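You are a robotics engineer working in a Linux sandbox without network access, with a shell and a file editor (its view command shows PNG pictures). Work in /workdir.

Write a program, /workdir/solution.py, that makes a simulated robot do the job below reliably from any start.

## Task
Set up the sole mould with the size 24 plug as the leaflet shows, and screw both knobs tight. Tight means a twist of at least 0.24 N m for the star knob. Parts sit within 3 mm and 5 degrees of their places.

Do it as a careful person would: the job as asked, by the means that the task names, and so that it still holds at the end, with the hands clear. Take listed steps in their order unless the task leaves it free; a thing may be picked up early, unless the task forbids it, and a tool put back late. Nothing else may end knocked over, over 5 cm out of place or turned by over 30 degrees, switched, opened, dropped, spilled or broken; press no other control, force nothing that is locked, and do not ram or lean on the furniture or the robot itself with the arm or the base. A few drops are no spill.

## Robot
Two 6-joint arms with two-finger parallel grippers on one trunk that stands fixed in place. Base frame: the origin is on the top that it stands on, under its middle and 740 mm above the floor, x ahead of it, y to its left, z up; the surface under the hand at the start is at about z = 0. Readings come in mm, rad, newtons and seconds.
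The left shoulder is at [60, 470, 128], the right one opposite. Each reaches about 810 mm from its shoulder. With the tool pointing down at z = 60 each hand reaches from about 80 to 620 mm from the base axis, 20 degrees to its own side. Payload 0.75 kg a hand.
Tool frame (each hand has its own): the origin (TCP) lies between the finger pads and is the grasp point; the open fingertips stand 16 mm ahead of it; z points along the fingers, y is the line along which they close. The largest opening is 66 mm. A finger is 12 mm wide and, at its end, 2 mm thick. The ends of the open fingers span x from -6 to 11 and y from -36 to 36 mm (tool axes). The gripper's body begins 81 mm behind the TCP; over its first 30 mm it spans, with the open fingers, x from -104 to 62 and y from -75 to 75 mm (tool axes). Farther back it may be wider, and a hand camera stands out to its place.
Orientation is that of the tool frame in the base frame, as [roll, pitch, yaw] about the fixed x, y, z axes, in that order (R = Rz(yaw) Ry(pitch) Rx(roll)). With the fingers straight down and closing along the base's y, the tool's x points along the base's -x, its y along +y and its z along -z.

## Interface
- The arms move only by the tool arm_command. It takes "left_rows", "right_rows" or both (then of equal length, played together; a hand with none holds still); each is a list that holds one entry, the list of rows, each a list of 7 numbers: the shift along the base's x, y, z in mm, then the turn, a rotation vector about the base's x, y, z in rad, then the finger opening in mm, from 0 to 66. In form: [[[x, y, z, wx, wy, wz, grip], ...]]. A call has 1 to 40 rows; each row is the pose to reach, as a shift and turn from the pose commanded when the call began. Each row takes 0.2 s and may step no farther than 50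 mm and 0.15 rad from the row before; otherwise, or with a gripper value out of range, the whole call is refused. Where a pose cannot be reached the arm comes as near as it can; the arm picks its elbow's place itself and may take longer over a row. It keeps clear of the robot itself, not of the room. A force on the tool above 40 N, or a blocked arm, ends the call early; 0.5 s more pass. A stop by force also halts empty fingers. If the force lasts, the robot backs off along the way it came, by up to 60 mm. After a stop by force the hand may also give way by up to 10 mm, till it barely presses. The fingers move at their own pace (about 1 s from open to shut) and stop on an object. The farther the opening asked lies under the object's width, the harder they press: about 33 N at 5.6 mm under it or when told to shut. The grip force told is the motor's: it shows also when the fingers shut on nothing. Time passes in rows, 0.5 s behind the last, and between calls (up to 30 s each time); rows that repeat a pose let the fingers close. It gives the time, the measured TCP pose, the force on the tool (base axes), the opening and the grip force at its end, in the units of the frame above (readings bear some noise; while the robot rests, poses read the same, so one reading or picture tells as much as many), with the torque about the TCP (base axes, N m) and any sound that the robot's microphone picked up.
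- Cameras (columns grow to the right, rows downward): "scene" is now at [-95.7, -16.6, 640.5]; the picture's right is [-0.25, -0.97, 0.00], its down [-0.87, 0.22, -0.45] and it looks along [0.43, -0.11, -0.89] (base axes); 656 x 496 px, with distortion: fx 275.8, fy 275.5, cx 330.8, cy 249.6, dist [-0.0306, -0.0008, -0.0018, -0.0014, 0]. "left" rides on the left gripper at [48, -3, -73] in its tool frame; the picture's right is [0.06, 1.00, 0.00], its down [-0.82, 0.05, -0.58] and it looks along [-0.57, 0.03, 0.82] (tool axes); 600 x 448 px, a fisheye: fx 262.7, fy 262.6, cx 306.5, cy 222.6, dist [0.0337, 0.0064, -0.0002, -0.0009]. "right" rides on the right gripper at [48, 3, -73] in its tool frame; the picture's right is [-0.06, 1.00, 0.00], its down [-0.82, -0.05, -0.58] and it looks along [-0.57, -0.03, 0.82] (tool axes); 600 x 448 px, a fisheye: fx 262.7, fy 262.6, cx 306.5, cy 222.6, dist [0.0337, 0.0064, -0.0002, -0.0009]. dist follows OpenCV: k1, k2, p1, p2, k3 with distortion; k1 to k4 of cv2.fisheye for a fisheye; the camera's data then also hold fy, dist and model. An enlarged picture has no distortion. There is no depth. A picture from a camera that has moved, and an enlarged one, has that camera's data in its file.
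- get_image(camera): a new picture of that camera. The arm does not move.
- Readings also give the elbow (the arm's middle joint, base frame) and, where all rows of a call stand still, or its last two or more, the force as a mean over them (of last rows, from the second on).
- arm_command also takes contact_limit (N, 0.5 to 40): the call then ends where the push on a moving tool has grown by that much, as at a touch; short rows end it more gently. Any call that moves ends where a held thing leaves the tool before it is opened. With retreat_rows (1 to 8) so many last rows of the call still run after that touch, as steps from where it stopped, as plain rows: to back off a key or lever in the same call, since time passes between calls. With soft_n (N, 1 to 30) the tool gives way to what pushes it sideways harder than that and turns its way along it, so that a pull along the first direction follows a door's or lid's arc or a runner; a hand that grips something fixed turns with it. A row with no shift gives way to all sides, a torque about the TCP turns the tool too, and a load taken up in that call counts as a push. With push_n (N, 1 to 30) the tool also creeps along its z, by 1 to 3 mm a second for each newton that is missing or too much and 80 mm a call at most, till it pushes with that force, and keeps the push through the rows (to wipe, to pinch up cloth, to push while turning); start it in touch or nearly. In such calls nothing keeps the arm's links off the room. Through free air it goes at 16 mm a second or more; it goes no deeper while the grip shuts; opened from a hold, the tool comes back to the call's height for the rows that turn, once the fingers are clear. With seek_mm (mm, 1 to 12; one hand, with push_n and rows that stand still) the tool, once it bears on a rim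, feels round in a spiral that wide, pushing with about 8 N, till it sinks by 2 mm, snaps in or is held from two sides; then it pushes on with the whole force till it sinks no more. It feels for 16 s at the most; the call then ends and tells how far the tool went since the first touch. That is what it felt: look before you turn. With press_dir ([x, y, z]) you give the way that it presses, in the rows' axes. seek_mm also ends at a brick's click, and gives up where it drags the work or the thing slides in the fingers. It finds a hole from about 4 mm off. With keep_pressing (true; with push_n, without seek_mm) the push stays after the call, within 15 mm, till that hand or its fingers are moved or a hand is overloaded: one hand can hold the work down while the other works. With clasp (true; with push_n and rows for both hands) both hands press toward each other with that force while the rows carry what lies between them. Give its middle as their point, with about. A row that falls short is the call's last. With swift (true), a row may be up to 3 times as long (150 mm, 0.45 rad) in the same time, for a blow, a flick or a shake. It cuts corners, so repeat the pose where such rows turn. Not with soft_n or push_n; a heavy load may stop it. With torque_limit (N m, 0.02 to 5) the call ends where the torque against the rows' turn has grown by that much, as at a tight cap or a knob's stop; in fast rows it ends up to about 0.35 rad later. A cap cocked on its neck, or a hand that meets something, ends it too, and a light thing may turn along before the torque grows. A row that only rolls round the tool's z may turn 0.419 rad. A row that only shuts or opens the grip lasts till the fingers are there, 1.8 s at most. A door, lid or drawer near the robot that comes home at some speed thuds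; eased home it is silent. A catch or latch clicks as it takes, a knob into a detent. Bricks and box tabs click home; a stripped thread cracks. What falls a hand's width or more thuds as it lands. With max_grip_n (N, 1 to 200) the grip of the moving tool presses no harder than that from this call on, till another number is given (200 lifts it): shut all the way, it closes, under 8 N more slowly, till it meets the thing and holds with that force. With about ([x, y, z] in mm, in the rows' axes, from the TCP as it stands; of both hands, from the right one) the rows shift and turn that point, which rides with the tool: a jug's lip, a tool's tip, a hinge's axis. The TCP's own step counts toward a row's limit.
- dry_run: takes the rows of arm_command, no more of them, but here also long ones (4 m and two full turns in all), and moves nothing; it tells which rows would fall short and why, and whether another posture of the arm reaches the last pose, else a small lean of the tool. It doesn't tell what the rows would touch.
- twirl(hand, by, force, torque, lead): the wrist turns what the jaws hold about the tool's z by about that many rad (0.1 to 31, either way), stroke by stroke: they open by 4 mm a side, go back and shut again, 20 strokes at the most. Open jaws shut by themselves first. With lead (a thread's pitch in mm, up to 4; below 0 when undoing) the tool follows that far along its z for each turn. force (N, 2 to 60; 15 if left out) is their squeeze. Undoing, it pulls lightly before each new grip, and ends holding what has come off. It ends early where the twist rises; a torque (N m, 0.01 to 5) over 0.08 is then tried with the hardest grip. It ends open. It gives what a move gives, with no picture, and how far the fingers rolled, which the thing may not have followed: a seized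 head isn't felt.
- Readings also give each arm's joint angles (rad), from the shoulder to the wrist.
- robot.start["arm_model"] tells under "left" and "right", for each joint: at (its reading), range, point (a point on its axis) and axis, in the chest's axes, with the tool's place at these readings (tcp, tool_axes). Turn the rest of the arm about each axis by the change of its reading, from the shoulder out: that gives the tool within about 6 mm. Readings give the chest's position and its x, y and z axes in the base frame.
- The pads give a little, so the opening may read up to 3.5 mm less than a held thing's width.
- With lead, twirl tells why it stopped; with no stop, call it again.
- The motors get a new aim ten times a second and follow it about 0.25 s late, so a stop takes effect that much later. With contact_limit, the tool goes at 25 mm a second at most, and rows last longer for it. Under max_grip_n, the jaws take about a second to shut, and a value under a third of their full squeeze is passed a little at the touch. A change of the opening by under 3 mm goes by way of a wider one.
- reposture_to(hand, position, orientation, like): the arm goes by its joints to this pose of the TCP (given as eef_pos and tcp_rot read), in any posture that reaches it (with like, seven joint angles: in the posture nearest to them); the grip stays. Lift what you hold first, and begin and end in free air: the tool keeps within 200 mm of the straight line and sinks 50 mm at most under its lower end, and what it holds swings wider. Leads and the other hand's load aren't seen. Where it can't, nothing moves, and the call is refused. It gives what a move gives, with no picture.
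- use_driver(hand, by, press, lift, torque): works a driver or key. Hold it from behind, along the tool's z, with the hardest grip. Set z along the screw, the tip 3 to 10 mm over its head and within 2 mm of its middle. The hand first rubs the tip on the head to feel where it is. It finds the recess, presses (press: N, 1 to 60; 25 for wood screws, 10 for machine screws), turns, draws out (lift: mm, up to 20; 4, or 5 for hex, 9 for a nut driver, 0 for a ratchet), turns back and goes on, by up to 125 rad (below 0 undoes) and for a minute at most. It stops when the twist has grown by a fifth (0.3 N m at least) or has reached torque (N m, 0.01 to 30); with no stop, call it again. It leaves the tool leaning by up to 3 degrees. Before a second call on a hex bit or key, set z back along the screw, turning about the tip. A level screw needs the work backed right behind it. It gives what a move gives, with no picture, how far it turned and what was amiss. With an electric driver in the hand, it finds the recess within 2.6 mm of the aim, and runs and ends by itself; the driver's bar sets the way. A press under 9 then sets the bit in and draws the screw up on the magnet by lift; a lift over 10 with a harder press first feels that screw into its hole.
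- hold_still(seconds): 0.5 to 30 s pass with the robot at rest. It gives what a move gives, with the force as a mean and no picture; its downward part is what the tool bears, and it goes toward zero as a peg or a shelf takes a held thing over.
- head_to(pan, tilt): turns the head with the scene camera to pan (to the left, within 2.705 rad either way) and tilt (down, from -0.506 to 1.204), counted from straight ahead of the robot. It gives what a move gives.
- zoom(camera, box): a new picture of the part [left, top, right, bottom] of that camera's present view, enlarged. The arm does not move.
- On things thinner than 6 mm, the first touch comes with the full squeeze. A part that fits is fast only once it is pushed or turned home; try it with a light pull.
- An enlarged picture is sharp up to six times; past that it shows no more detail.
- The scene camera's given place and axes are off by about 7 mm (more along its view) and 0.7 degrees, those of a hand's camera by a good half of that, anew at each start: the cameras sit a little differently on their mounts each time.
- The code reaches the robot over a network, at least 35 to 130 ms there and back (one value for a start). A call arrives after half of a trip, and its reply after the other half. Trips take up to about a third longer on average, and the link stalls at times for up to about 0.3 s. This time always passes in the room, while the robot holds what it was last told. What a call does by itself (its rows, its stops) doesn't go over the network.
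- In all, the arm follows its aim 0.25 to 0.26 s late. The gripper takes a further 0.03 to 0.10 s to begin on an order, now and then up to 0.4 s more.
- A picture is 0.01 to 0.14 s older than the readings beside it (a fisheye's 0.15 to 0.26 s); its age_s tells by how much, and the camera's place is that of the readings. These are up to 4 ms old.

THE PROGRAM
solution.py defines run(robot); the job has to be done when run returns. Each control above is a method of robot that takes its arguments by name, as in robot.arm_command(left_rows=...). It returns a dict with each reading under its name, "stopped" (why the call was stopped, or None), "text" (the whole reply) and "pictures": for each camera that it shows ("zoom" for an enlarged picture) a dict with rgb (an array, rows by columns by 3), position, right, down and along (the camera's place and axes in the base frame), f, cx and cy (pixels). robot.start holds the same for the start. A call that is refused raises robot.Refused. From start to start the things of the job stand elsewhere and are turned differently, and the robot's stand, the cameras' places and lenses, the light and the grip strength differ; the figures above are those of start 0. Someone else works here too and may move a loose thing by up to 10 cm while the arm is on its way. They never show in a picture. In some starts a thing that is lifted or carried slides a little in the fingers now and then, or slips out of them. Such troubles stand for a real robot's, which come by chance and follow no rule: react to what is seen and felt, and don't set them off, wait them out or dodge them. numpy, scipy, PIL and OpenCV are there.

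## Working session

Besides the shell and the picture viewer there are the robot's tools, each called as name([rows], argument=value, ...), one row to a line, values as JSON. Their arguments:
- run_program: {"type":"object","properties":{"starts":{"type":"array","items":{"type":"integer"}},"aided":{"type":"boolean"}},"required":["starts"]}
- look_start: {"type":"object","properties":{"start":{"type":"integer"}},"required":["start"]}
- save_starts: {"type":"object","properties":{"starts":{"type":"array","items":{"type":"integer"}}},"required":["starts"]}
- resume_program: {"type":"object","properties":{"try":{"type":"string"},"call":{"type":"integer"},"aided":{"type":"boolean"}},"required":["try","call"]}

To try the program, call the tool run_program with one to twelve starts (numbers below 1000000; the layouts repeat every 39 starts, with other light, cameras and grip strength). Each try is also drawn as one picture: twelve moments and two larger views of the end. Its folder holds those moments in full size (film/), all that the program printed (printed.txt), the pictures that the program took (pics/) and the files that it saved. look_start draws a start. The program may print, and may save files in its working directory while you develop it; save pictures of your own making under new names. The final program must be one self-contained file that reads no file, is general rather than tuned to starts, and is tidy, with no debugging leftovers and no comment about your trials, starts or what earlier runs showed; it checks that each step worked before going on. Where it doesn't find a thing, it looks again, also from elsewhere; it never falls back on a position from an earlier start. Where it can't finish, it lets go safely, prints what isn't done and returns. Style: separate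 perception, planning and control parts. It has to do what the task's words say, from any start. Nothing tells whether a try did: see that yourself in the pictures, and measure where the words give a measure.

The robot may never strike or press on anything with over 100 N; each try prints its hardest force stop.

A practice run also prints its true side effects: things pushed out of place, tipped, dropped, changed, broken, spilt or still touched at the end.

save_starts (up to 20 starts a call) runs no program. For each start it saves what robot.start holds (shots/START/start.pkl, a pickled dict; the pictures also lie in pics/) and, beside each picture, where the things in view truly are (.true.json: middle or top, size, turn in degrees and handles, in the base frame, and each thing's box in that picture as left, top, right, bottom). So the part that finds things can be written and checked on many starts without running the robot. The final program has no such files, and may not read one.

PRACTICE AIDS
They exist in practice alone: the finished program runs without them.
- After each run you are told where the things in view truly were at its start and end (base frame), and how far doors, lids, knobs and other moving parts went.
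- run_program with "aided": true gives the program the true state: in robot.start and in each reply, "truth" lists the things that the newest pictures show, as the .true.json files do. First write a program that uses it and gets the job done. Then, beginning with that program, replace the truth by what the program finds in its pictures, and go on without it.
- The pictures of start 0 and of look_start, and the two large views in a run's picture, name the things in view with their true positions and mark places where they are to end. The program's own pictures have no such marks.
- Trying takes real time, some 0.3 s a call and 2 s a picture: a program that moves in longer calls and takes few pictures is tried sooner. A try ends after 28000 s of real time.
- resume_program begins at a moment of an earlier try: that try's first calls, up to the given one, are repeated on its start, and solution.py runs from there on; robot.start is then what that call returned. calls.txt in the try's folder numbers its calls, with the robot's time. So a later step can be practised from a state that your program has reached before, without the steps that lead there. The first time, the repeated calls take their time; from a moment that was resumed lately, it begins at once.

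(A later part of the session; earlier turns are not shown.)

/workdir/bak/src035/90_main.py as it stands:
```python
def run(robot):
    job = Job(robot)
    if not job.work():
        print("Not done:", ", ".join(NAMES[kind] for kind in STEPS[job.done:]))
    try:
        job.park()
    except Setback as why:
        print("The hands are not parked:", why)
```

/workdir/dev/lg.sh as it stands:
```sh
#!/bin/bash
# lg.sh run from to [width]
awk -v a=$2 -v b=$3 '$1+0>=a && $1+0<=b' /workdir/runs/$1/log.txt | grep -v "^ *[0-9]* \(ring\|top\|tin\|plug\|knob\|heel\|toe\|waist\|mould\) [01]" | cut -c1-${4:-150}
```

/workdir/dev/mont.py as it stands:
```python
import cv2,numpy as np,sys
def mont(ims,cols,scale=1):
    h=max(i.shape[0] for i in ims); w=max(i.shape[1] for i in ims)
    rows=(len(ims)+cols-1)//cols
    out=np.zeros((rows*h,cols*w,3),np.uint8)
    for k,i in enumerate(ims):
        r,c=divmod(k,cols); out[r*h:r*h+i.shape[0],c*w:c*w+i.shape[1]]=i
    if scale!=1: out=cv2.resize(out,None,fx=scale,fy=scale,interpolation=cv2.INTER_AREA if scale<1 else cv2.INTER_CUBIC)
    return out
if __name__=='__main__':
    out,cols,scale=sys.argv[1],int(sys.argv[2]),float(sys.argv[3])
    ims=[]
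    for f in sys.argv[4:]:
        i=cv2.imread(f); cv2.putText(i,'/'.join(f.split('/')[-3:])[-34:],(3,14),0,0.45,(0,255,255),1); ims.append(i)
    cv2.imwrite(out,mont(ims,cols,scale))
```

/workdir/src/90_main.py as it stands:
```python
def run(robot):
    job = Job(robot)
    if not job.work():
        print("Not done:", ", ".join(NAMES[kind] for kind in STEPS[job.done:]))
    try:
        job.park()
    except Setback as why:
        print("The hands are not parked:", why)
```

```bash
cd /workdir && cat src/50_plan.py
```

```text
# ======================================================================================================
# Planning
# ======================================================================================================

OPEN = 66.0
# The mould is bolted down near a corner of the room; the walls are this far behind it and to its right.
CORNER_FROM_MOULD = np.array([365.0, -600.0])
NEAREST_CORNER = np.array([630.0, -570.0])
FINGERTIP = np.array([2.5, 0.0, 16.0])
TILTS = (0, 0.15, -0.15, 0.3, -0.3, 0.45, -0.45, 0.65, -0.65, 0.85, -0.85)

# Where a part may be gripped: middle, heading of the closing line, width, height of the fingertips, cost.
GRIPS = {
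    "heel": [((6, 0), np.pi / 2, 48.8, 8.5, 0.0), ((0, 0), 0, 46.6, 8.5, 0.6)],
    "toe": [((-14, 0), np.pi / 2, 61.5, 8.5, 0.0)],
    "waist": [((-3, 0), np.pi / 2, 52.0, 8.5, 0.0), ((0, 0), 0, 41.1, 8.5, 0.0)],
    "plug": [((0, 0), k * np.pi / 9, 17.8, 6.0, 0.0) for k in range(9)],
    "ring": [((-4, 40.4), np.pi / 2, 29.0, 5.0, 0.0), ((-4, -42.2), np.pi / 2, 25.5, 5.0, 0.0)],
    "top": [((0, 0), np.pi / 2, 21.0, 24.0, 0.0)],
    "knob": [((0, 0), (k + 0.5) * np.pi / 3, 34.5, 12.0, 0.0) for k in range(3)],
}
GRIP_HEIGHT = {"plug": 7.7, "knob": 19.7}
SWING = 1.27
# Heights above a part's seat: of the rims that it has to pass, where it is let go, and where it is well clear.
CAVITY_DEPTH = MOULD_TOP - CAVITY_FLOOR
RIMS = {"heel": [CAVITY_DEPTH], "toe": [CAVITY_DEPTH], "waist": [INSERT_HEIGHT, CAVITY_DEPTH], "plug": [INSERT_HEIGHT],
        "ring": [STUD_TOP - MOULD_TOP, INSERT_HEIGHT - CAVITY_DEPTH], "top": [STUD_TOP - SEATS["top"][2, 3], TOP_BOSS],
        "knob": [STUD_TOP - PLATES_TOP - 1]}
DROP = {"heel": 1.0, "toe": 1.0, "waist": 1.0, "plug": 10.5, "ring": 3.5, "top": -0.5, "knob": 6.0}
# Ways round: how far to rise and to draw the arm in or out, and how far the waist may swing toward the trunk.
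DETOURS = ((0, 0, 3), (25, 0, 3), (50, 0, 3), (15, 0, 1.35), (25, 70, 3), (25, 0, 1.15), (50, 70, 3), (50, 0, 0.95),
           (90, 40, 3), (50, 70, 1.1), (50, 160, 3), (100, 70, 0.9), (100, 160, 1.0), (170, 250, 0.8))
RISE = {"ring": 48.0, "top": 40.0}


class Grasp:
    """The tool's pose in a part's frame, and the stance in which that part is set down on the table."""

    def __init__(self, tool, width, tilt, cost, stance=np.eye(4)):
        self.tool = self.entry = tool
        self.width, self.tilt, self.cost, self.stance = width, tilt, cost + 1.5 * abs(tilt), stance
        self.opening = min(OPEN, width + 16)


def upright_grasps(kind):
    for (middle, heading, width, height, cost), flip, tilt in product(GRIPS[kind], (0, np.pi), TILTS):
        axes = fingers_down(heading + flip + np.pi / 2) @ about_y(tilt)
        tip = np.array([*middle, (height if abs(tilt) < 0.5 or height > 10 else 4) + 4.8 * abs(np.sin(tilt))])
        grasp = Grasp(frame(axes, tip - axes @ (FINGERTIP * (0 if kind == "knob" else 1, 1, 1))), width, tilt, cost)
        if kind == "toe":
            # It is nearly as wide as the jaws open, so they slide on from its tip.
            grasp.entry = shifted(grasp.tool, (22, 0, 0))
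        yield grasp


def fallen_grasps(kind, rest):
    """Grasps that carry a fallen part as it lies, and slanting ones that swing it over till it tips up."""
    pose = resting(kind, rest)
    lines = ([(heading + np.pi / 6, width, GRIP_HEIGHT[kind]) for _, heading, width, _, _ in GRIPS[kind]] if rest > 3
             else [(np.pi / 2, GRIPS[kind][0][2], GRIP_HEIGHT[kind])])
    if rest == np.pi / 2:
        lines.append((0.0, 2 * middle_of(kind)[2], middle_of(kind)[2]))
    for (heading, width, height), flip, tilt in product(lines, (0, np.pi), TILTS):
        axes = fingers_down(heading + flip + np.pi / 2) @ about_y(tilt)
        tip = carry(pose, height * UP) + (2 + RADIUS[kind] / 4) * axes[:, 2]
        tip[2] = max(tip[2], 2.8 + 4.8 * abs(np.sin(tilt)))
        tool = inverse(pose) @ frame(axes, tip - axes @ FINGERTIP)
        yield Grasp(tool, width, tilt, 7.0, pose)
        swung = turn(-np.sign(tilt) * min(SWING, rest) * axes[:, 1]) @ pose[:3, :3]
        if abs(tilt) > 0.5 and tilt_of(swung) < rest - 1.1:
            yield Grasp(tool, width, tilt, 0.0, grounded(kind, swung))


GRASPS = {(kind, rest): list(fallen_grasps(kind, rest) if rest else upright_grasps(kind))
          for kind in GRIPS for rest in RESTS.get(kind, (0.0,))}


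def hand_points(opening):
    """Points on the fingers and on the gripper's body, in the tool's frame."""
    z = np.r_[16, 12, 8, 4, 0, -6, -12, -20, -28, -36, -48, -60, -72]
    at, points = [-72, -36, -12, 16], []
    for level, low, high, outer in zip(z, *(np.interp(z, at, values) for values in (
            [-28, -21, -12.4, -2.3], [26, 17, 13.1, 7.4], [43, 43, 14, 2]))):
        points.append(grid(np.linspace(low, high, 4), np.linspace(0, outer, 2 + int(outer / 9)), [level]))
    fingers = [finger_points(np.concatenate(points), opening, side) for side in (-1, 1)]
    body = grid(np.linspace(-104, 62, 12), np.linspace(-75, 75, 11), [-81, -111, -150])
    return np.concatenate(fingers + [body, grid([48, 70], [-18, 18], [-60, -75])])


def part_points(kind):
    """Points all over a part's outside."""
    loop = SHAPES[kind][0].loops[0][0][::12]
    return np.concatenate([np.c_[loop * share, np.full(len(loop), height)]
                           for share in (1, 0.85, 0.7, 0.5, 0.25) for height in (0, SHAPES[kind][0].top)])


def clearance(points, things):
    """The least distance of the points from the things, up to 12 mm."""
    least, low, high = 12.0, points.min(0), points.max(0)
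    for thing in things:
        if norm(np.clip(thing.place, low, high)[:2] - thing.place[:2]) < RADIUS[thing.kind] + 12:
            local = carry(inverse(thing.pose), points)
            for prism in thing.shape:
                near = local[(local[:, 2] < prism.top + 12) & (local[:, 2] > prism.bottom - 12)]
                if len(near):
                    gaps = np.maximum(-prism.depth_at(near), np.maximum(near[:, 2] - prism.top, prism.bottom - near[:, 2]))
                    least = min(least, gaps.min())
    return least


def approach(tool, rise=22.0):
    """The two poses that lead to a place of work: just above it, and farther back along the fingers."""
    near = shifted(tool, rise * UP)
    return near, shifted(near, -35 * tool[:3, 2])


class Move:
    """One hand carries a thing to a goal, which is its seat or a place on the table on the way there."""

    def __init__(self, cost, thing, hand, grasp, goal, final):
        self.cost, self.thing, self.hand, self.grasp, self.goal, self.final = cost, thing, hand, grasp, goal, final


class Planner:
    RELAY_COST = 1.6

    def __init__(self, scene, hands):
        self.scene, self.hands = scene, hands

    def room(self, points):
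        """How far the points keep from the walls, less a margin."""
        corner = self.scene.mould.place[:2] + CORNER_FROM_MOULD if self.scene.all("mould") else NEAREST_CORNER
        return min(corner[0] - points[:, 0].max(), points[:, 1].min() - corner[1]) - 10

    def elbow_room(self, arm, joints):
        """How far the leaning upper arm keeps from the wall, which may stand right beside the robot."""
        heading = arm.sense * joints[0]
        lean = UPPER_ARM[2] * np.sin(joints[1]) * np.array([[np.cos(heading), np.sin(heading), 0]])
        return self.room(arm.shoulder + lean) - 20

    def strain(self, hand, tool):
        """How awkward a pose is for the arm; infinite where it is out of reach."""
        joints = hand.calibration.rough_joints(tool)
        room = np.minimum(joints - hand.arm.limits[:, 0], hand.arm.limits[:, 1] - joints)
        if joints[2] < 0.48 or room.min() < 0.1 or joints[4] < 0.2 or self.elbow_room(hand.arm, joints) < 0:
            return np.inf
        return 5 * max(0, 1.0 - joints[2]) ** 2 + 2 * max(0, 0.5 - room[5]) + max(0, 0.7 - joints[4])

    def station(self, hand, grasp, thing, pose, seat=False):
        """The cost of having the hand at a thing that lies at pose."""
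        tool = shifted(pose, seat * DROP[thing.kind] * UP) @ grasp.tool
        stages = [tool, *approach(tool if seat else pose @ grasp.entry, RISE.get(thing.kind, 22.0) if seat else 22.0)]
        cost = max(self.strain(hand, stage) for stage in stages)
        if cost == np.inf or (seat and abs(grasp.tilt) > (0 if thing.kind == "knob" else 0.5)):
            return np.inf
        points, others = hand_points(grasp.opening), self.scene.besides(thing) + self.scene.body
        if seat:
            points = points[points[:, 2] < 10]
        placed = [carry(stage, points) for stage in stages + [pose @ grasp.entry] * (not seat)]
        gap = min(min(clearance(where, others), self.room(where)) for where in placed)
        lowest = placed[0][points[:, 2] < -20, 2].min()
        return cost + grasp.cost / 2 + 0.12 * (12 - min(gap, lowest)) * (not seat or gap < 2.5) if min(
            gap, lowest - 8) > 0.5 else np.inf

    def allowed(self, hand, grasp, pose):
        """Asks the robot whether the arm keeps clear of its own body there, with a little to spare."""
        tool = pose @ grasp.tool
        body = min(self.scene.body, key=lambda part: norm((part.place - tool[:3, 3])[:2]))
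        away = (tool[:3, 3] - body.place) * (1, 1, 0)
        if norm(away) > 220:
            return True
        return hand.can_reach([shifted(tool, 100 * (unit(away) + UP)), approach(tool)[1], shifted(tool, -3 * unit(away))])

    def transfer(self, thing, seats, avoid=()):
        """The best next move that brings a thing toward one of some poses in its seat, or None."""
        picks, places = {}, {}
        for hand in self.hands:
            for grasp in GRASPS[thing.kind, 0]:
                picks[hand, grasp] = self.station(hand, grasp, thing, thing.pose) + avoid.count((hand, grasp))
                places[hand, grasp] = min((self.station(hand, grasp, thing, seat, True), k) for k, seat in enumerate(seats))
        last = min(places, key=places.get)
        options = [(picks[key] + places[key][0], key, seats[places[key][1]]) for key in picks]
        options += [(picks[key] + places[last][0] + self.RELAY_COST, key, None) for key in picks]
        for cost, (hand, grasp), seat in sorted(options, key=lambda option: option[0]):
            if cost < np.inf and self.allowed(hand, grasp, thing.pose):
                goal = self.relay_spot(thing, (hand, grasp), last) if seat is None else seat
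                if goal is not None:
                    return Move(cost, thing, hand, grasp, goal, seat is not None)
        return None

    def righting(self, thing, avoid=()):
        """The best next move that brings a fallen thing toward standing again, or None."""
        grasps = GRASPS[thing.kind, thing.rest]
        swings = [grasp for grasp in grasps if tilt_of(grasp.stance) < thing.rest - 0.5]
        costs = {key: self.station(*key, thing, thing.pose) + avoid.count(key) for key in product(self.hands, grasps)}
        for (hand, grasp), cost in sorted(costs.items(), key=lambda option: option[1]):
            if cost < np.inf and self.allowed(hand, grasp, thing.pose):
                goal = self.relay_spot(thing, (hand, grasp), (hand, grasp if grasp in swings else swings[0]))
                if goal is not None:
                    return Move(cost, thing, hand, grasp, goal, False)
        return None

    def viewpoint(self, thing):
        """A hand, and its pose for a close look at a thing; at a plug that lies, from one of its ends."""
        options = []
        for hand, heading, tilt in product(self.hands, np.arange(12) * np.pi / 6, TILTS[:9]):
            axes = fingers_down(heading) @ about_y(tilt)
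            above = carry(thing.pose, [middle_of(thing.kind), (0, 0, thing.shape[-1].top)])
            tool = frame(axes, above[above[:, 2].argmax()] + 15 * UP - 55 * axes[:, 2])
            end_on = abs(unit(carry(tool, hand.eye.nominal[:3, 3]) - thing.middle) @ thing.pose[:3, 2])
            options.append((self.strain(hand, tool) + abs(tilt) + 4 * max(0, 0.6 - end_on), hand, tool))
        for cost, hand, tool in sorted(options, key=lambda option: option[0]):
            points = carry(tool, hand_points(OPEN))
            if cost < np.inf and min(clearance(points, self.scene.things + self.scene.body), self.room(points)) > 8:
                if hand.can_reach([shifted(tool, 60 * UP), tool]):
                    return hand, tool
        raise Setback(f"the {thing.kind} is out of sight")

    def relay_spot(self, thing, giver, taker):
        """A free place on the table where one grasp can leave the thing and another can take it up."""
        others = self.scene.besides(thing) + self.scene.body
        stance = giver[1].stance
        outline = carry(stance, part_points(thing.kind))
        outline[:, :2] += (25 if tilt_of(stance) else 14) * unit(outline[:, :2])
        closing = giver[1].tool @ flat(0, 0, np.pi / 2)
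        heading = yaw_of(thing.pose @ closing) - yaw_of(stance @ closing)
        spots = grid(np.arange(130, 480, 25.0), np.arange(-350, 351, 25.0))
        order = sum(np.maximum(0, abs(norm(spots - hand.arm.shoulder[:2]) - 400) - 90) ** 2 for hand, _ in (giver, taker))
        order = order / 20 + norm(spots - thing.place[:2]) + norm(spots - self.scene.mould.place[:2]) / 2
        order += 3 * np.maximum(0, 190 - norm(spots))
        found = []
        for spot in spots[np.argsort(order)]:
            for change in np.arange(-4, 4) * np.pi / 4:
                base = flat(*spot, heading + change)
                pose, points = base @ stance, carry(base, outline)
                if clearance(points, others) < 11:
                    continue
                cost = sum(self.station(hand, grasp, thing, pose) for hand, grasp in (giver, taker))
                if cost < np.inf:
                    found.append((cost + 0.05 * abs(change) + 0.004 * len(found) + 1 - self.scene.bare(points), pose))
            if len(found) > 120:
                break
        for _, pose in sorted(found, key=lambda option: option[0])[:20]:
            if self.allowed(*giver, pose) and self.allowed(*taker, pose):
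                return pose
        return None

    def route(self, hand, goal):
        """Joint angles that lead the hand, with what it holds, clear of all things to a pose."""
        points = hand_points(max(hand.opening, hand.grip))
        if hand.held:
            points = np.r_[points, carry(hand.held.pose, part_points(hand.held.kind))]
        others = self.scene.things + self.scene.body
        ends = [hand.joints, hand.joints_for(goal)]

        def detour(joints, lift, draw, swing):
            """The posture that is higher, nearer to the middle of the arm's range and swung away from the trunk."""
            pose = hand.arm.pose(joints)
            out = (pose[:3, 3] - hand.arm.shoulder) * (1, 1, 0)
            pose = shifted(pose, lift * UP + np.clip(330 - norm(out), -draw, draw) * unit(out))
            while hand.arm.joints(pose)[2] < 0.45:
                pose = shifted(pose, -5 * unit(out))
            result = hand.arm.joints(pose)
            result[3::2] = np.clip(joints[3::2] + wrapped(result[3::2] - joints[3::2]), -3, 3)
            result[0] = min(result[0], swing)
            return result

        best = (-np.inf, None)
        for lift, draw, swing in DETOURS:
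            path = [ends[0], *(detour(end, lift, draw, swing) for end in ends if lift), ends[1]]
            gaps = []
            for before, after in zip(path, path[1:]):
                for share in np.linspace(0, 1, 2 + int(abs(after - before) @ (30, 25, 15, 8, 8, 5))):
                    joints = before + share * (after - before)
                    where = carry(hand.calibration.pose(joints), points)
                    gaps.append(min(clearance(where, others), where[:, 2].min() - 40, self.room(where),
                                    self.elbow_room(hand.arm, joints) + 12))
            gap = min(gaps) - min(gaps[0], gaps[-1], 11)
            if gap > best[0] and not hand.can_follow(path[1:]):
                gap -= 30
            if gap > best[0]:
                best = (gap, path[1:])
            if gap > -0.5:
                break
        DEBUG and best[0] < -0.5 and log("  ROUTE tight", best[0])
        return best[1]
```

```bash
cd /workdir && ls runs | tail -15; dev/lg.sh 039_start18 130 300 170 | head -150
```

```text
035_start8
035_start9
036_start5
037_start3
038_start3
039_start10
039_start12
039_start13
039_start14
039_start15
039_start16
039_start17
039_start18
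039_start19
039_start20
 131   held 0.87 [ 0.1  0.  -0.1  0.1 -0.  -0.1]
 131   settle 1 [-0.3 -0.1 -0.8  0.1  0.  -0.1] mould 0.82/179 top 0.93/148 knob 0.98/48 plug 0.92/30 plug 0.89/28 heel 0.97/51
 131     TRUE toe i [364. -12.  40.] mine-true [-2.5  5.8  0.4] yaw -90.0 -89.5
 134   held 0.86 [ 0.  -0.   0.  -0.1  0.1  0. ]
 134   settle 1 [ 0.2 -0.   2.  -0.  -0.   0. ] mould 0.80/175 top 0.91/148 knob 0.98/50 plug 0.88/30 plug 0.91/28 heel 0.98/54
 134     TRUE toe i [364. -12.  34.] mine-true [-1.8  6.4  2.6] yaw -90.0 -89.6
 134   hover [ 0.3  1.8 -0.3  0.2  0.   0.1] [ 3.  3. -8.  2.  9.  2.]
 136   hover [-0.6 -0.6 -0.2  0.1  0.1 -0. ] [ 2.  2. -5.  2.  6.  1.]
 139   held 0.87 [ 0.  0. -0. -0.  0.  0.]
 139   settle 1 [ 0.2  0.2  1.6 -0.1 -0.  -0. ] mould 0.81/178 top 0.92/148 knob 0.98/48 plug 0.90/30 plug 0.86/28 heel 0.95/50
 139     TRUE toe i [364. -14.  35.] mine-true [-2.1  6.1  2.5] yaw -90.0 -89.9
 139   hover [-0.  -0.5  0.5 -0.1  0.1 -0.2] [ 2.  1. -4.  2.  5.  2.]
 142   held 0.87 [-0.  -0.   0.1  0.2 -0.1 -0.1]
 142   settle 1 [-0.1 -0.2  1.  -0.1 -0.1  0.3] mould 0.82/177 top 0.89/151 knob 0.96/56 plug 0.90/30 plug 0.94/28 heel 0.94/51
 142     TRUE toe i [364. -13.  28.] mine-true [-1.8  5.5  2.6] yaw -90.0 -89.4
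 142   rim 7.8 low 4.8 high 5.1 [ 0.3 -0.1  5.  -0.1  0.2  0.2] 0.4
 144   down [ 0.7 -0.7  3.3  0.2  0.2  0.2] 1.4
 147   settle 1 [-0.4 -0.3 -1.7  0.1  0.1 -0.1] mould 0.83/205 top 0.92/139 knob 0.97/56 plug 0.92/30 plug 0.99/28 heel 0.98/44
 147   inspect toe 0.94 [-0.7  0.5 -0.  -0.2 -0.3 -0.3]
 147   sits toe -0.2 0.2 [ 0.  -0.2 -0.  -0.2 -0.3 -0.1]
 147 Done: toe insert
 147 CHECKPOINT ck2 147 176.8 real 321
 152 MOVE waist left 0.0 0 0.0 0.0 True [411. 305.   0.] [361.  46.]
 155   settle 1 [ 0.5  0.6  0.3 -0.1  0.   0.1] mould 0.98/45 ring 0.97/345 waist 0.85/170
 157   settle 1 [-0.1  0.5 -0.4  0.   0.1 -0. ] ring 0.96/227 waist 0.84/224
 160   at [-0.2 -0.3  0.4  0.   0.1  0.1]
 161   gripped 51.3 52.0 26.5
 163   held 0.81 [-0.5  0.5 -0.   0.6 -0.2  0.4]
 163   settle 1 [ 0.3  0.2 -0.3  0.  -0.1  0. ] mould 0.99/41 ring 0.98/254
 163     TRUE waist [413. 298.  61.] mine-true [-4.3  6.4 -0.9] yaw -39.0 -39.2
 166   held 0.9 [-0.9 -0.3 -0.1 -0.1  0.4 -2.1]
 166   settle 1 [-0.2 -0.1 -1.1  0.1  0.1 -0. ] mould 0.87/187 top 0.94/133 knob 0.98/52 plug 0.92/30 plug 0.94/28 heel 0.97/83 toe 0.97/35
 166     TRUE waist [360.  40.  80.] mine-true [-3.   6.3 -1. ] yaw -88.0 -88.1
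 168   held 0.92 [-0.1  0.   0.1 -0.2 -0.1 -0.1]
 168   settle 1 [-0.  -0.1 -0.6  0.1  0.  -0.1] mould 0.86/161 top 0.94/140 knob 0.98/42 plug 0.91/30 plug 0.92/28 heel 0.98/79 toe 0.99/61
 168     TRUE waist [362.  41.  49.] mine-true [-2.6  5.6 -0.2] yaw -90.0 -89.9
 171   held 0.92 [ 0.1  0.  -0.1  0.2  0.1  0.1]
 171   settle 1 [ 0.5  0.1  2.9 -0.2 -0.2 -0. ] mould 0.84/160 top 0.93/140 knob 0.98/43 plug 0.92/30 plug 0.97/28 heel 0.98/79 toe 0.99/63
 171     TRUE waist [363.  40.  42.] mine-true [-1.8  5.8  3.4] yaw -90.0 -89.9
 171   hover [ 0.5  0.7  0.5  0.1  0.2 -0.3] [ 2. -2. -0.  2.  3.  3.]
 173   hover [-0.1 -0.4  1.4  0.1 -0.   0.2] [ 1. -2.  3.  2.  0.  1.]
 176   held 0.93 [-0.1 -0.   0.1  0.  -0.1  0. ]
 176   settle 1 [ 0.1 -0.3  1.5 -0.1 -0.1 -0.2] mould 0.83/148 top 0.94/140 knob 0.97/44 plug 0.92/30 plug 0.92/28 heel 0.99/79 toe 0.99/64
 176     TRUE waist [362.  40.  41.] mine-true [-2.2  5.2  2.7] yaw -90.0 -89.7
 176   hover [-0.9  0.  -1.1 -0.1  0.2  0. ] [ 2. -1.  1.  1.  1.  0.]
 179   held 0.93 [ 0. -0. -0. -0.  0. -0.]
 179   settle 1 [0.2 0.2 1.5 0.  0.  0. ] mould 0.83/148 top 0.93/140 knob 0.98/43 plug 0.91/30 plug 0.91/28 heel 0.98/111 toe 0.99/63
 179     TRUE waist [363.  40.  43.] mine-true [-2.4  5.6  2.9] yaw -90.0 -89.6
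 179   hover [-0.1 -0.2  1.1  0.2 -0.1  0.1] [ 1. -1.  1.  2.  1. -0.]
 182   held 0.92 [-0.  -0.  -0.   0.1 -0.1  0.1]
 182   settle 1 [ 0.3  0.1  0.5 -0.1 -0.   0. ] mould 0.83/143 top 0.93/140 knob 0.96/50 plug 0.93/30 plug 0.91/28 heel 0.99/78 toe 0.98/69
 182     TRUE waist [363.  39.  35.] mine-true [-1.6  6.3  3.2] yaw -90.0 -89.7
 182   rim 15.7 low 12.5 high 12.7 [ 0.7 -0.5 12.6 -0.3 -0.1 -0. ] 1.0
 184   held 0.83 [ 0.2  0.  -0.3 -0.   0.3 -0.1]
 184   settle 1 [-0.4 -0.1 -2.3  0.1  0.1 -0. ] mould 0.83/135 top 0.91/142 knob 0.97/49 plug 0.86/30 plug 0.87/28 heel 0.99/78 toe 0.99/77
 184     TRUE waist [363.  40.  29.] mine-true [-2.8  6.1  0.3] yaw -90.0 -89.6
 184   rim 7.8 low 3.5 high 3.9 [-0.5  0.3  3.7  0.3  0.2  0.1] 0.4
 185   down [-0.5 -0.1  1.   0.2  0.2  0.1] 6.2
 188   settle 1 [-0.2 -0.3 -1.4  0.1  0.  -0. ] mould 0.87/187 top 0.93/132 knob 0.98/52 plug 0.92/30 plug 0.96/28 heel 0.93/83 toe 0.95/87
 188   inspect waist 0.95 [ 0.2  0.1 -0.1  1.   0.4 -0.1]
 188   sits waist -0.6 0.4 [-0.3 -0.  -0.1  1.   0.4  0. ]
 188 Done: waist insert
 188 CHECKPOINT ck3 188 216.4 real 382
 194 MOVE plug left 0.0 0 0.0 0.0 True [141. 112.   0.] [361.  47.]
 198   settle 1 [-0.2 -0.4  0.3 -0.1  0.   0. ] plug 0.93/49
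 201   settle 1 [-0.2  0.5 -1.1  0.2  0.1  0.1] plug 0.79/160
 201 {23: (0.74, 3.0), 24: (0.95, 0.2), 25: (0.73, -2.7)}
 204   at [-0.1 -0.1 -1.2  0.2  0.1  0.1]
 205   gripped 16.3 17.8 26.7
 207   held 0.95 [ 0.1 -0.1 -0.8 -0.7 -1.1 -0. ]
 207   settle 1 [0. 0. 0. 0. 0. 0.] 
 207     TRUE size  [144. 109.  62.] mine-true [-3.2  6.2  0.3] yaw 65.0 65.2
 211   held 0.97 [-0.1  0.   0.9  0.4  3.3 -0. ]
 211   settle 1 [-1.  -0.5 -0.7  0.1  0.  -0. ] mould 0.81/236 heel 0.98/53 toe 0.93/75 waist 0.91/94
 211     TRUE size  [361.  41.  89.] mine-true [-3.   6.4 -1.6] yaw -91.0 -90.1
 214   held 0.92 [ 0.   0.2 -0.6  0.3 -0.6 -0. ]
 214 {23: (0.74, 2.7), 24: (0.9, 0.1), 25: (0.72, -3.2)}
 214   settle 1 [-0.1 -0.2 -0.9  0.1  0.2 -0. ] mould 0.89/171 heel 0.93/72 toe 0.91/94 waist 0.85/172
 214     TRUE size  [362.  41.  48.] mine-true [-2.7  6.6 -0.4] yaw -90.0 -89.6
 217   held 0.95 [ 0.  -0.2  0.5 -0.2  0.4  0. ]
 217   settle 1 [-0.1 -0.2  1.5  0.  -0.1 -0. ] mould 0.87/150 heel 0.99/72 toe 0.94/97 waist 0.90/94
 217     TRUE size  [363.  41.  43.] mine-true [-2.4  5.9  1.7] yaw -90.0 -89.5
 217   hover [-0.   0.3 -0.   0.6  0.4  0.2] [ 2. -1.  5.  1. -2. -3.]
 219   hover [-0.1  0.1 -0.3  0.1  0.2  0. ] [ 2. -2.  6.  1. -4. -2.]
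 222   held 0.96 [ 0.   0.  -0.1 -0.   0.1  0. ]
 222   settle 1 [ 0.  -0.3  1.4 -0.1 -0.2 -0.1] mould 0.87/154 heel 0.99/73 toe 0.96/73 waist 0.90/93
 222     TRUE size  [363.  40.  43.] mine-true [-2.2  6.1  2.3] yaw -90.0 -89.7
 222   hover [ 0.3 -0.4  0.6 -0.2 -0.1 -0. ] [ 2. -1.  5.  0. -3. -2.]
 225   held 0.93 [-0.1  0.   0.2  0.1 -0.1 -0. ]
 225   settle 1 [-0.2 -0.4 -0.3 -0.   0.  -0. ] mould 0.92/141 heel 0.98/68 toe 0.96/91 waist 0.90/81
 225     TRUE size  [363.  41.  38.] mine-true [-2.3  5.4  0.5] yaw -90.0 -89.7
 225   rim 15.7 low 13.0 high 13.1 [ 0.1 -0.1 13.  -0.1 -0.1  0. ] 5.1
 226   down [-0.1 -0.6 13.  -0.1 -0.1  0. ] 6.9
 230   settle 1 [-0.1 -0.1 -1.6  0.1  0.1 -0.1] mould 0.78/252 heel 0.89/117 toe 0.97/117 waist 0.47/349
 230 {23: (0.43, 177.9), 24: (0.37, 175.0), 25: (0.35, -170.1)}
 230 Setback: the size 24 plug does not sit in its place
 242 {23: (0.97, -90.5), 24: (0.77, -95.9), 25: (0.88, -91.7)}
 243 {23: (0.88, -88.0), 24: (0.74, -84.3), 25: (0.97, -89.3)}
 245 {23: (0.4, -174.3), 24: (0.45, 13.0), 25: (0.41, -149.3)}
 246 {23: (0.19, 136.0), 24: (0.14, 134.2), 25: (0.16, 147.2)}
 255   settle 1 [ 0.6  0.5 -0.8  0.  -0.  -0. ] mould 0.84/279 heel 0.86/151 toe 0.98/141 waist 0.50/370 plug 0.92/16
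 255 {23: (0.45, -179.5), 24: (0.41, -12.2), 25: (0.38, -98.8)}
 255   rests plug [(1.58, 3.1, -167), (1.43, 0.0, 22), (1.0, 1.6, 57), (0.98, 1.6, 151), (0.93, 1.6, -4)]
 255   face 0.86544555
 255 {23: (0.67, 92.1), 24: (0.87, 85.9), 25: (0.62, 90.2)}
 255   sits plug 3.1 7.1 [-2.4  1.4  5.1 -3.  13.  -0. ]
 258 Setback: the size 24 plug is out of reach
 266 {23: (0.97, -90.4), 24: (0.77, -95.9), 25: (0.88, -91.6)}
 267 {23: (0.88, -88.0), 24: (0.74, -84.2), 25: (0.97, -89.3)}
 269 {23: (0.4, -174.4), 24: (0.44, 34.2), 25: (0.4, -149.4)}
 270 {23: (0.21, 133.2), 24: (0.16, 126.6), 25: (0.17, 134.1)}
 279   settle 1 [ 0.4  0.2 -0.9  0.   0.  -0. ] mould 0.85/276 heel 0.87/140 toe 0.97/142 waist 0.50/372 plug 0.93/19
 279 {23: (0.44, -176.5), 24: (0.39, -13.1), 25: (0.37, -99.4)}
 279   rests plug [(1.63, 3.1, 167), (1.5, 0.0, -17), (1.06, 1.6, 120), (1.06, 1.6, 154), (1.03, 1.6, 56)]
 279   face 0.8455078
 279 {23: (0.66, 93.3), 24: (0.85, 86.6), 25: (0.61, 91.4)}
 279   sits plug 5.9 9.8 [-1.3  2.3  7.8  2.7 12.5 -1. ]
 282 Setback: the size 24 plug is out of reach
 290 {23: (0.97, -90.4), 24: (0.77, -95.7), 25: (0.88, -91.7)}
 291 {23: (0.88, -88.2), 24: (0.74, -84.2), 25: (0.96, -89.5)}
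 293 {23: (0.41, -174.5), 24: (0.45, 12.8), 25: (0.41, -149.3)}
 294 {23: (0.14, 126.5), 24: (0.12, 134.2), 25: (0.12, 131.4)}
```

```bash
cd /workdir && export OMP_NUM_THREADS=1 OPENBLAS_NUM_THREADS=1; ls runs/039_start18/pics | sed -n '1,400p' | grep -v json | tr '\n' ' ' | cut -c1-1500; cat dev/crop.py; cat dev/pic.py; cat dev/off.py; tail -30 runs/039_start18/printed.txt | cut -c1-220
```

```text
000_left.png 000_right.png 000_scene.png 008_scene.png 009_zoom.png 010_zoom.png 012_zoom.png 013_zoom.png 015_zoom.png 016_zoom.png 018_zoom.png 019_zoom.png 020_zoom.png 021_zoom.png 022_zoom.png 023_zoom.png 027_left.png 028_zoom.png 029_left.png 033_left.png 036_left.png 040_left.png 042_left.png 049_left.png 060_scene.png 061_zoom.png 062_zoom.png 064_zoom.png 065_zoom.png 066_zoom.png 068_zoom.png 069_zoom.png 070_zoom.png 071_zoom.png 073_zoom.png 074_zoom.png 076_zoom.png 077_zoom.png 078_zoom.png 079_zoom.png 080_zoom.png 081_zoom.png 082_zoom.png 083_zoom.png 089_left.png 097_left.png 099_left.png 106_left.png 109_left.png 111_left.png 115_left.png 120_left.png 124_left.png 129_left.png 135_scene.png 138_left.png 140_left.png 148_left.png 151_left.png 154_left.png 157_left.png 162_left.png 165_left.png 171_left.png 177_scene.png 180_left.png 182_left.png 189_left.png 192_left.png 194_left.png 197_left.png 203_left.png 206_left.png 209_left.png 211_left.png 216_left.png 221_scene.png 226_left.png 228_left.png 229_zoom.png 236_left.png 240_left.png 243_left.png 244_zoom.png 247_left.png 252_left.png 255_left.png 259_left.png 260_zoom.png 268_scene.png 269_zoom.png 270_zoom.png 271_zoom.png 272_zoom.png 273_zoom.png 274_zoom.png 275_zoom.png 276_zoom.png 277_zoom.png 278_zoom.png 279_zoom.png 280_zoom.png 286_left.png 287_zoom.png 293_scene.png 294_zoom.png 295_zoom.png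 296_zoom.png 297_zoom.png 298_zoom.png 299_zoom.png 300_zoom.png 301_zoom.png 302_zoom.png 303_zoom.
import sys,cv2;sys.path.insert(0,'/workdir/dev')
from pic import picmap
from mont import mont
# out cols scale x0 y0 x1 y1 run:call ...
out,cols,sc=sys.argv[1],int(sys.argv[2]),float(sys.argv[3]);x0,y0,x1,y1=map(int,sys.argv[4:8]);ims=[]
for a in sys.argv[8:]:
    r,k=a.split(':');c,f=picmap(r);n=[x[0] for x in c if x[3] in('get_image','zoom')];f=f[len(f)-len(n):] if len(f)>=len(n) else ['']*(len(n)-len(f))+f
    i=cv2.resize(cv2.imread(f[n.index(k)])[y0:y1,x0:x1],None,fx=sc,fy=sc,interpolation=cv2.INTER_CUBIC if sc>1 else cv2.INTER_AREA);cv2.putText(i,a,(3,14),0,0.45,(0,255,255),1);ims.append(i)
cv2.imwrite(out,mont(ims,cols))
import sys,glob,os
def picmap(run):
    calls=[l.split() for l in open(f'/workdir/runs/{run}/calls.txt') if l[0].isdigit()]
    files=sorted(f for f in glob.glob(f'/workdir/runs/{run}/pics/*') if not f.endswith('json'))
    return calls,files
if __name__=='__main__':
    c,f=picmap(sys.argv[1]);n=[x[0] for x in c if x[3] in('get_image','zoom')]
    print(len(n),len(f))
    f=f[len(f)-len(n):]
    for k in sys.argv[2:]: print(k,f[n.index(k)])
from lib import *
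exec(open('/workdir/src/90_main.py').read());exec(open('/workdir/dev/ck.py').read());log=print=_print
cv2.setNumThreads(1)
class R:
    Refused=KeyError
    def dry_run(s,**k): return {'text':'every row'}
def offline(path): return load('/workdir/runs/'+path+'.pkl',R())
  43 Setback: the left arm was stopped: stopped in row 7 (left hand): the held thing left the tool; the commanded p
 230 Setback: the size 24 plug does not sit in its place
 258 Setback: the size 24 plug is out of reach
 282 Setback: the size 24 plug is out of reach
 306 Setback: the size 24 plug is out of reach
 330 Setback: the size 24 plug is out of reach
 354 Setback: the size 24 plug is out of reach
 354 Not done: size 24 plug, ring plate, top plate, star knob, star knob
```

```bash
cd /workdir && export OMP_NUM_THREADS=1 OPENBLAS_NUM_THREADS=1; python3 dev/crop.py /tmp/a.png 2 0.6 0 0 2000 2000 039_start18:214 039_start18:230 039_start18:255 039_start18:245; python3 dev/pic.py 039_start18 230 255; sed -n 225,232p runs/039_start18/calls.txt | cut -c1-200
```

```text
161 164
230 /workdir/runs/039_start18/pics/260_zoom.png
255 /workdir/runs/039_start18/pics/287_zoom.png
225 256.1 s get_image
226 257.2 s reposture_to
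227 258.3 s arm_command
228 260.3 s arm_command
229 260.4 s get_image
230 260.5 s zoom
231 262.4 s arm_command
232 263.4 s arm_command
```

View /tmp/a.png

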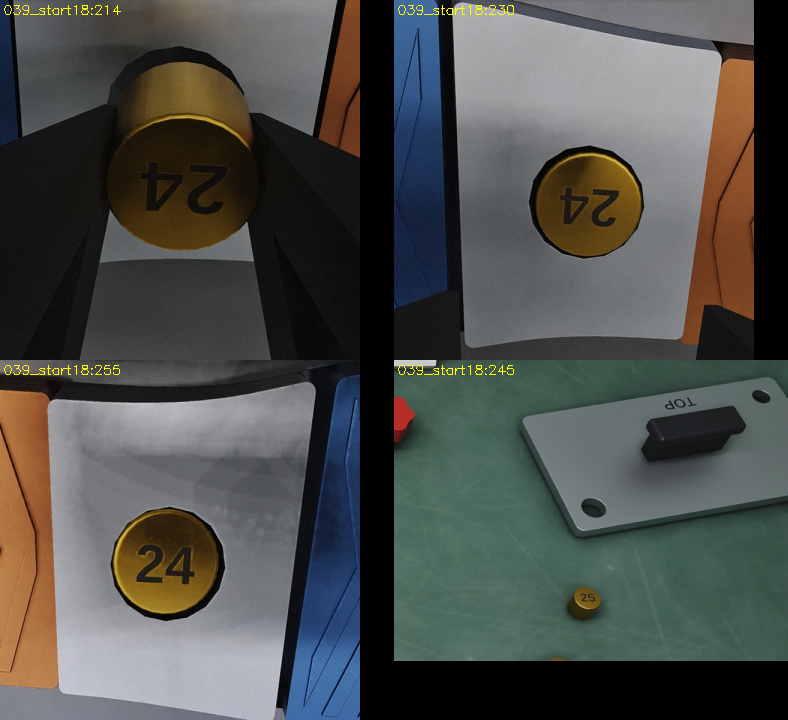

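```bash
cd /workdir && for r in runs/039_*; do echo $r; awk '/MOVE plug/{f=1} /Done: size/{f=0} f' $r/log.txt | grep -E " at |rim |down |sits|^ *[0-9]+ \{" | tail -6 | cut -c1-130; done
```

```text
runs/039_start10
 200 {23: (0.74, 2.6), 24: (0.93, 0.9), 25: (0.72, -2.3)}
 203   at [-0.1  0.6 -0.6  0.1  0.2 -0.2]
 214 {23: (0.73, 1.2), 24: (0.94, -0.4), 25: (0.72, -4.0)}
 225   rim 15.7 low 12.9 high 12.9 [-0.2  0.  12.9 -0.1  0.1  0. ] 6.7
 226   down [ 0.3 -0.4 12.8 -0.1  0.  -0.2] 9.3
 230 {23: (0.71, 1.5), 24: (0.92, -2.5), 25: (0.68, -3.6)}
runs/039_start12
 211 {23: (0.74, 3.7), 24: (0.93, 0.3), 25: (0.72, -2.8)}
 214   at [-0.8  0.6 -0.1  0.1  0.1  0.4]
 223 {23: (0.74, 5.1), 24: (0.94, -0.3), 25: (0.72, -3.4)}
 234   rim 15.7 low 13.8 high 14.1 [ 1.  -0.2 13.9 -0.4 -1.  -0.1] 1.6
 235   down [-0.2  1.  13.   0.1 -0.4 -0.3] 4.4
 239 {23: (0.75, 2.3), 24: (0.95, -2.1), 25: (0.72, -5.0)}
runs/039_start13
 183 {23: (0.7, 2.4), 24: (0.91, 0.1), 25: (0.68, -3.4)}
 186   at [ 0.   0.7 -0.5  0.1  0.1  0. ]
 195 {23: (0.72, 5.6), 24: (0.91, 0.0), 25: (0.71, -3.6)}
 206   rim 15.7 low 13.2 high 13.3 [ 0.2  0.2 13.2 -0.3  0.  -0.1] 1.7
 207   down [-0.3 -0.6 11.4 -0.   0.2 -0.1] 6.3
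 211 {23: (0.75, -0.5), 24: (0.93, -4.1), 25: (0.73, -7.4)}
runs/039_start14
 162 {23: (0.71, -0.6), 24: (0.87, 0.5), 25: (0.69, -3.1)}
 165   at [-0.4  0.1 -0.1 -0.   0.1 -0.3]
 175 {23: (0.72, 1.0), 24: (0.92, -0.4), 25: (0.7, -3.7)}
 186   rim 15.7 low 13.4 high 13.7 [ 0.   0.3 13.5 -0.3 -0.7 -0. ] 0.8
 187   down [-0.4  0.1 13.1  0.1 -0.2 -0.1] 6.1
 191 {23: (0.72, 1.7), 24: (0.91, -0.1), 25: (0.7, -1.4)}
runs/039_start15
 229 {23: (0.67, 1.0), 24: (0.84, -0.3), 25: (0.64, -2.8)}
 232   at [-1.2  0.3  0.1 -0.1  0.   0. ]
 241 {23: (0.67, 3.7), 24: (0.87, 0.2), 25: (0.64, -2.3)}
 258   rim 15.7 low 11.7 high 12.3 [ 0.1 -1.2 12.  -2.  -0.9  0.1] 0.9
 259   down [-0.   0.5 10.4 -0.3 -0.  -0.5] 10.4
 263 {23: (0.74, 2.3), 24: (0.89, 0.5), 25: (0.71, -2.8)}
runs/039_start16
 174 {23: (0.72, 0.9), 24: (0.92, -0.9), 25: (0.71, -4.3)}
 177   at [-0.5  0.  -0.2 -0.1  0.2 -0.3]
 186 {23: (0.7, 4.2), 24: (0.91, -0.5), 25: (0.68, -1.9)}
 197   rim 15.7 low 12.8 high 13.1 [ 0.2 -0.3 13.   0.3 -0.6 -0.5] 10.4
 198   down [-0.2 -1.  12.9  0.1 -0.4 -0.2] 4.6
 202 {23: (0.73, 2.3), 24: (0.9, 0.3), 25: (0.71, -0.5)}
runs/039_start17
 175 {23: (0.74, 5.0), 24: (0.95, 0.3), 25: (0.73, -2.8)}
 178   at [-0.3 -0.2 -0.2  0.3 -0.1 -0.1]
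 188 {23: (0.75, 4.9), 24: (0.95, 0.4), 25: (0.73, -2.6)}
 199   rim 15.7 low 11.4 high 11.9 [ 1.   1.6 11.7  1.5 -0.8 -0.1] 2.4
 200   down [ 0.   0.6 11.5  0.9 -0.3  0.2] 1.6
 204 {23: (0.74, 1.7), 24: (0.94, -3.3), 25: (0.72, -6.6)}
runs/039_start18
 339 {23: (0.89, -87.9), 24: (0.75, -83.9), 25: (0.97, -89.2)}
 341 {23: (0.41, -174.7), 24: (0.44, 13.4), 25: (0.4, -150.0)}
 342 {23: (0.15, 126.1), 24: (0.09, 122.0), 25: (0.11, 123.3)}
 351 {23: (0.4, -179.9), 24: (0.34, 163.1), 25: (0.37, -157.7)}
 351 {23: (0.68, 86.2), 24: (0.86, 81.1), 25: (0.62, 85.6)}
 351   sits plug 3.4 7.2 [-2.5  1.9  5.3 -1.3 12.8 -0.3]
runs/039_start19
 201 {23: (0.54, -3.0), 24: (0.66, 0.5), 25: (0.54, -2.6)}
 204   at [-0.  -0.3  0.1  0.2 -0.   0.1]
 214 {23: (0.69, -6.1), 24: (0.87, -4.6), 25: (0.68, -7.4)}
 225   rim 15.7 low 13.6 high 14.3 [-0.2 -0.2 14.  -0.2  2.3 -0.3] 4.1
 226   down [-0.3 -0.3 13.9 -0.3  0.1  0.2] 8.3
 230 {23: (0.69, -3.7), 24: (0.83, -0.9), 25: (0.7, -5.3)}
runs/039_start20
 190 {23: (0.71, 0.3), 24: (0.92, -0.3), 25: (0.69, -4.1)}
 193   at [ 0.  -0.7 -0.2  0.1  0.  -0.4]
 202 {23: (0.73, 2.5), 24: (0.94, -0.2), 25: (0.72, -3.5)}
 213   rim 15.7 low 13.6 high 13.7 [ 0.9 -0.1 13.7 -0.  -0.4 -0.2] 7.8
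 214   down [ 0.5 -0.4 13.7  0.  -0.4 -0.2] 9.8
 218 {23: (0.74, 1.8), 24: (0.93, 0.1), 25: (0.71, -2.6)}
```

```bash
cd /workdir && cat src/35_fingers.py | head -50; cat src/30_camera.py | sed -n 60,140p
```

```text
# ---- The fingers as the hand's camera sees them, in the tool's frame; y counts outward from the pad. ----

FINGER_EDGES = [((7.35, -0.05, 16.0), (-2.3, -0.1, 16.0)),
                ((-2.3, -0.1, 16.0), (-20.65, 5.0, -35.0)),
                ((7.35, 2.0, 16.0), (13.1, 13.9, -12.0))]
FINGER_HULLS = [[(7.4, 0, 16), (-2.3, 0, 16), (7.4, 2, 16), (15, 18, -21), (-28, 7, -56), (-28, 10, -81),
                 (12, 30, -40), (5, 12, -81)],
                [(13, 18, -19), (17, 20, -36), (17, 43, -36), (24, 45, -50), (26, 43, -70), (-20, 45, -81),
                 (0, 45, -30), (-22, 14, -81), (25, 25, -70)]]


def finger_points(points, opening, side):
    points = np.array(points, float)
    points[..., 1] = side * (points[..., 1] + opening / 2)
    return points


class FingerOutline:
    """Stands in for a prism: the straight edges that outline both fingertips."""

    def __init__(self, opening):
        rows = []
        for side in (-1, 1):
            for start, end in finger_points(FINGER_EDGES, opening, side):
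                share = np.linspace(0.12, 0.9, 24)[:, None]
                rows.append(np.c_[start + share * (end - start), np.tile([*unit(end - start), 1.0], (24, 1))])
        self.rows = np.concatenate(rows)

    def edge_points(self, eye, spacing):
        return self.rows

    def depth_at(self, points):
        return np.zeros(len(points))

    def hides(self, points, eye, margin):
        return np.zeros(len(points), bool)


def mask_rim(picture):
    """Leaves out the dark corners of a fisheye picture."""
    if picture.model == "fisheye":
        columns, rows = np.meshgrid(np.arange(picture.size[0]), np.arange(picture.size[1]))
        picture.usable[np.hypot(columns - picture.centre[0], rows - picture.centre[1]) > 1.1 * picture.focal[0]] = 0


def mask_fingers(picture, mount, opening):
    cover = np.zeros_like(picture.usable)
    for side in (-1, 1):
        for hull in FINGER_HULLS:
            corners = carry(inverse(mount), finger_points(hull, opening, side))
        step = norm(ahead - behind)
        return step, step / (40 + (ahead + behind).mean(-1) / 2)


class Belief:
    """A pose and its covariance, in the terms of nudged(). A search leaves the former pose in expected."""

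    def __init__(self, pose, spread):
        self.pose = pose
        self.cov = np.diag(np.square(spread)) if np.ndim(spread) == 1 else spread
        self.expected = None

    @property
    def place(self):
        return self.pose[:3, 3]


class Thing(Belief):
    def __init__(self, kind, pose, spread=np.zeros(6)):
        super().__init__(pose, spread)
        self.kind, self.shape = kind, SHAPES[kind]
        self.seated = self.tight = self.aloft = False
        self.rest, self.size = 0.0, None

    @property
    def middle(self):
        return carry(self.pose, middle_of(self.kind))

    def free_spin(self, spread):
        """Allows for a turn about its own axis."""
        self.cov[3:, 3:] += spread ** 2 * np.outer(self.pose[:3, 2], self.pose[:3, 2])

    def unspin(self, reference):
        """Moves the turn about its own axis, by which it differs from a pose, from its pose into its shape."""
        spin = flat(0, 0, yaw_of(inverse(reference) @ self.pose))
        self.pose = self.pose @ inverse(spin)
        self.shape = [Prism(prism.loops[0][0] @ spin[:2, :2].T, prism.bottom, prism.top, edges=prism.loops[0][2])
                      for prism in self.shape]


class View(Belief):
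    """The pictures that one camera took from one pose."""

    def __init__(self, pictures, pose, spread=np.zeros(6)):
        super().__init__(pose, spread)
        self.pictures = pictures


class Trace:
    """The edge points of one thing that one picture should show."""

    def __init__(self, view, picture, thing, others):
        self.view, self.picture, self.thing = view, picture, thing
        eye = carry(inverse(thing.pose), view.place)
        spacing = max(4 * norm(eye) / picture.focal[0], 3.0 if thing.kind in LARGE else 1.2)
        rows = np.concatenate([prism.edge_points(eye, spacing) for prism in thing.shape])
        rows = rows[picture.shows(picture.pixels(carry(inverse(view.pose) @ thing.pose, rows[:, :3])))]
        for prism in thing.shape:
            own = abs(prism.depth_at(rows[:, :3])) < 0.5
            rows = rows[~np.where(own, prism.hides(rows[:, :3], eye, -0.6), prism.hides(rows[:, :3], eye, 0.7))]
        for other in others:
            if other is not thing and len(rows) and may_cover(other, thing, view.place):
                back = inverse(other.pose)
                for prism in other.shape:
                    rows = rows[~prism.hides(carry(back @ thing.pose, rows[:, :3]), carry(back, view.place), 0.7)]
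        self.points, self.directions, self.weights = rows[:, :3], rows[:, 3:6], rows[:, 6]

    def project(self):
        """Sets the points' pixels, their edges' normals and the pixels' derivatives by the two poses."""
        world = carry(self.thing.pose, self.points)
        axes = self.view.pose[:3, :3]
        local = (world - self.view.place) @ axes
        self.pixels = self.picture.pixels(local)
        slope = self.picture.gradient(local) @ axes.T
        along = unit(np.einsum("nij,nj->ni", slope, self.directions @ self.thing.pose[:3, :3].T))
        self.normals = np.c_[along[:, 1], -along[:, 0]]
        self.by_thing = np.concatenate([slope, np.cross((world - self.thing.place)[:, None], slope)], -1)
        self.by_view = -np.concatenate([slope, np.cross((world - self.view.place)[:, None], slope)], -1)

    def match(self, reach):
        """Finds for each point the most likely edge within reach pixels; returns its offset and weight."""
```

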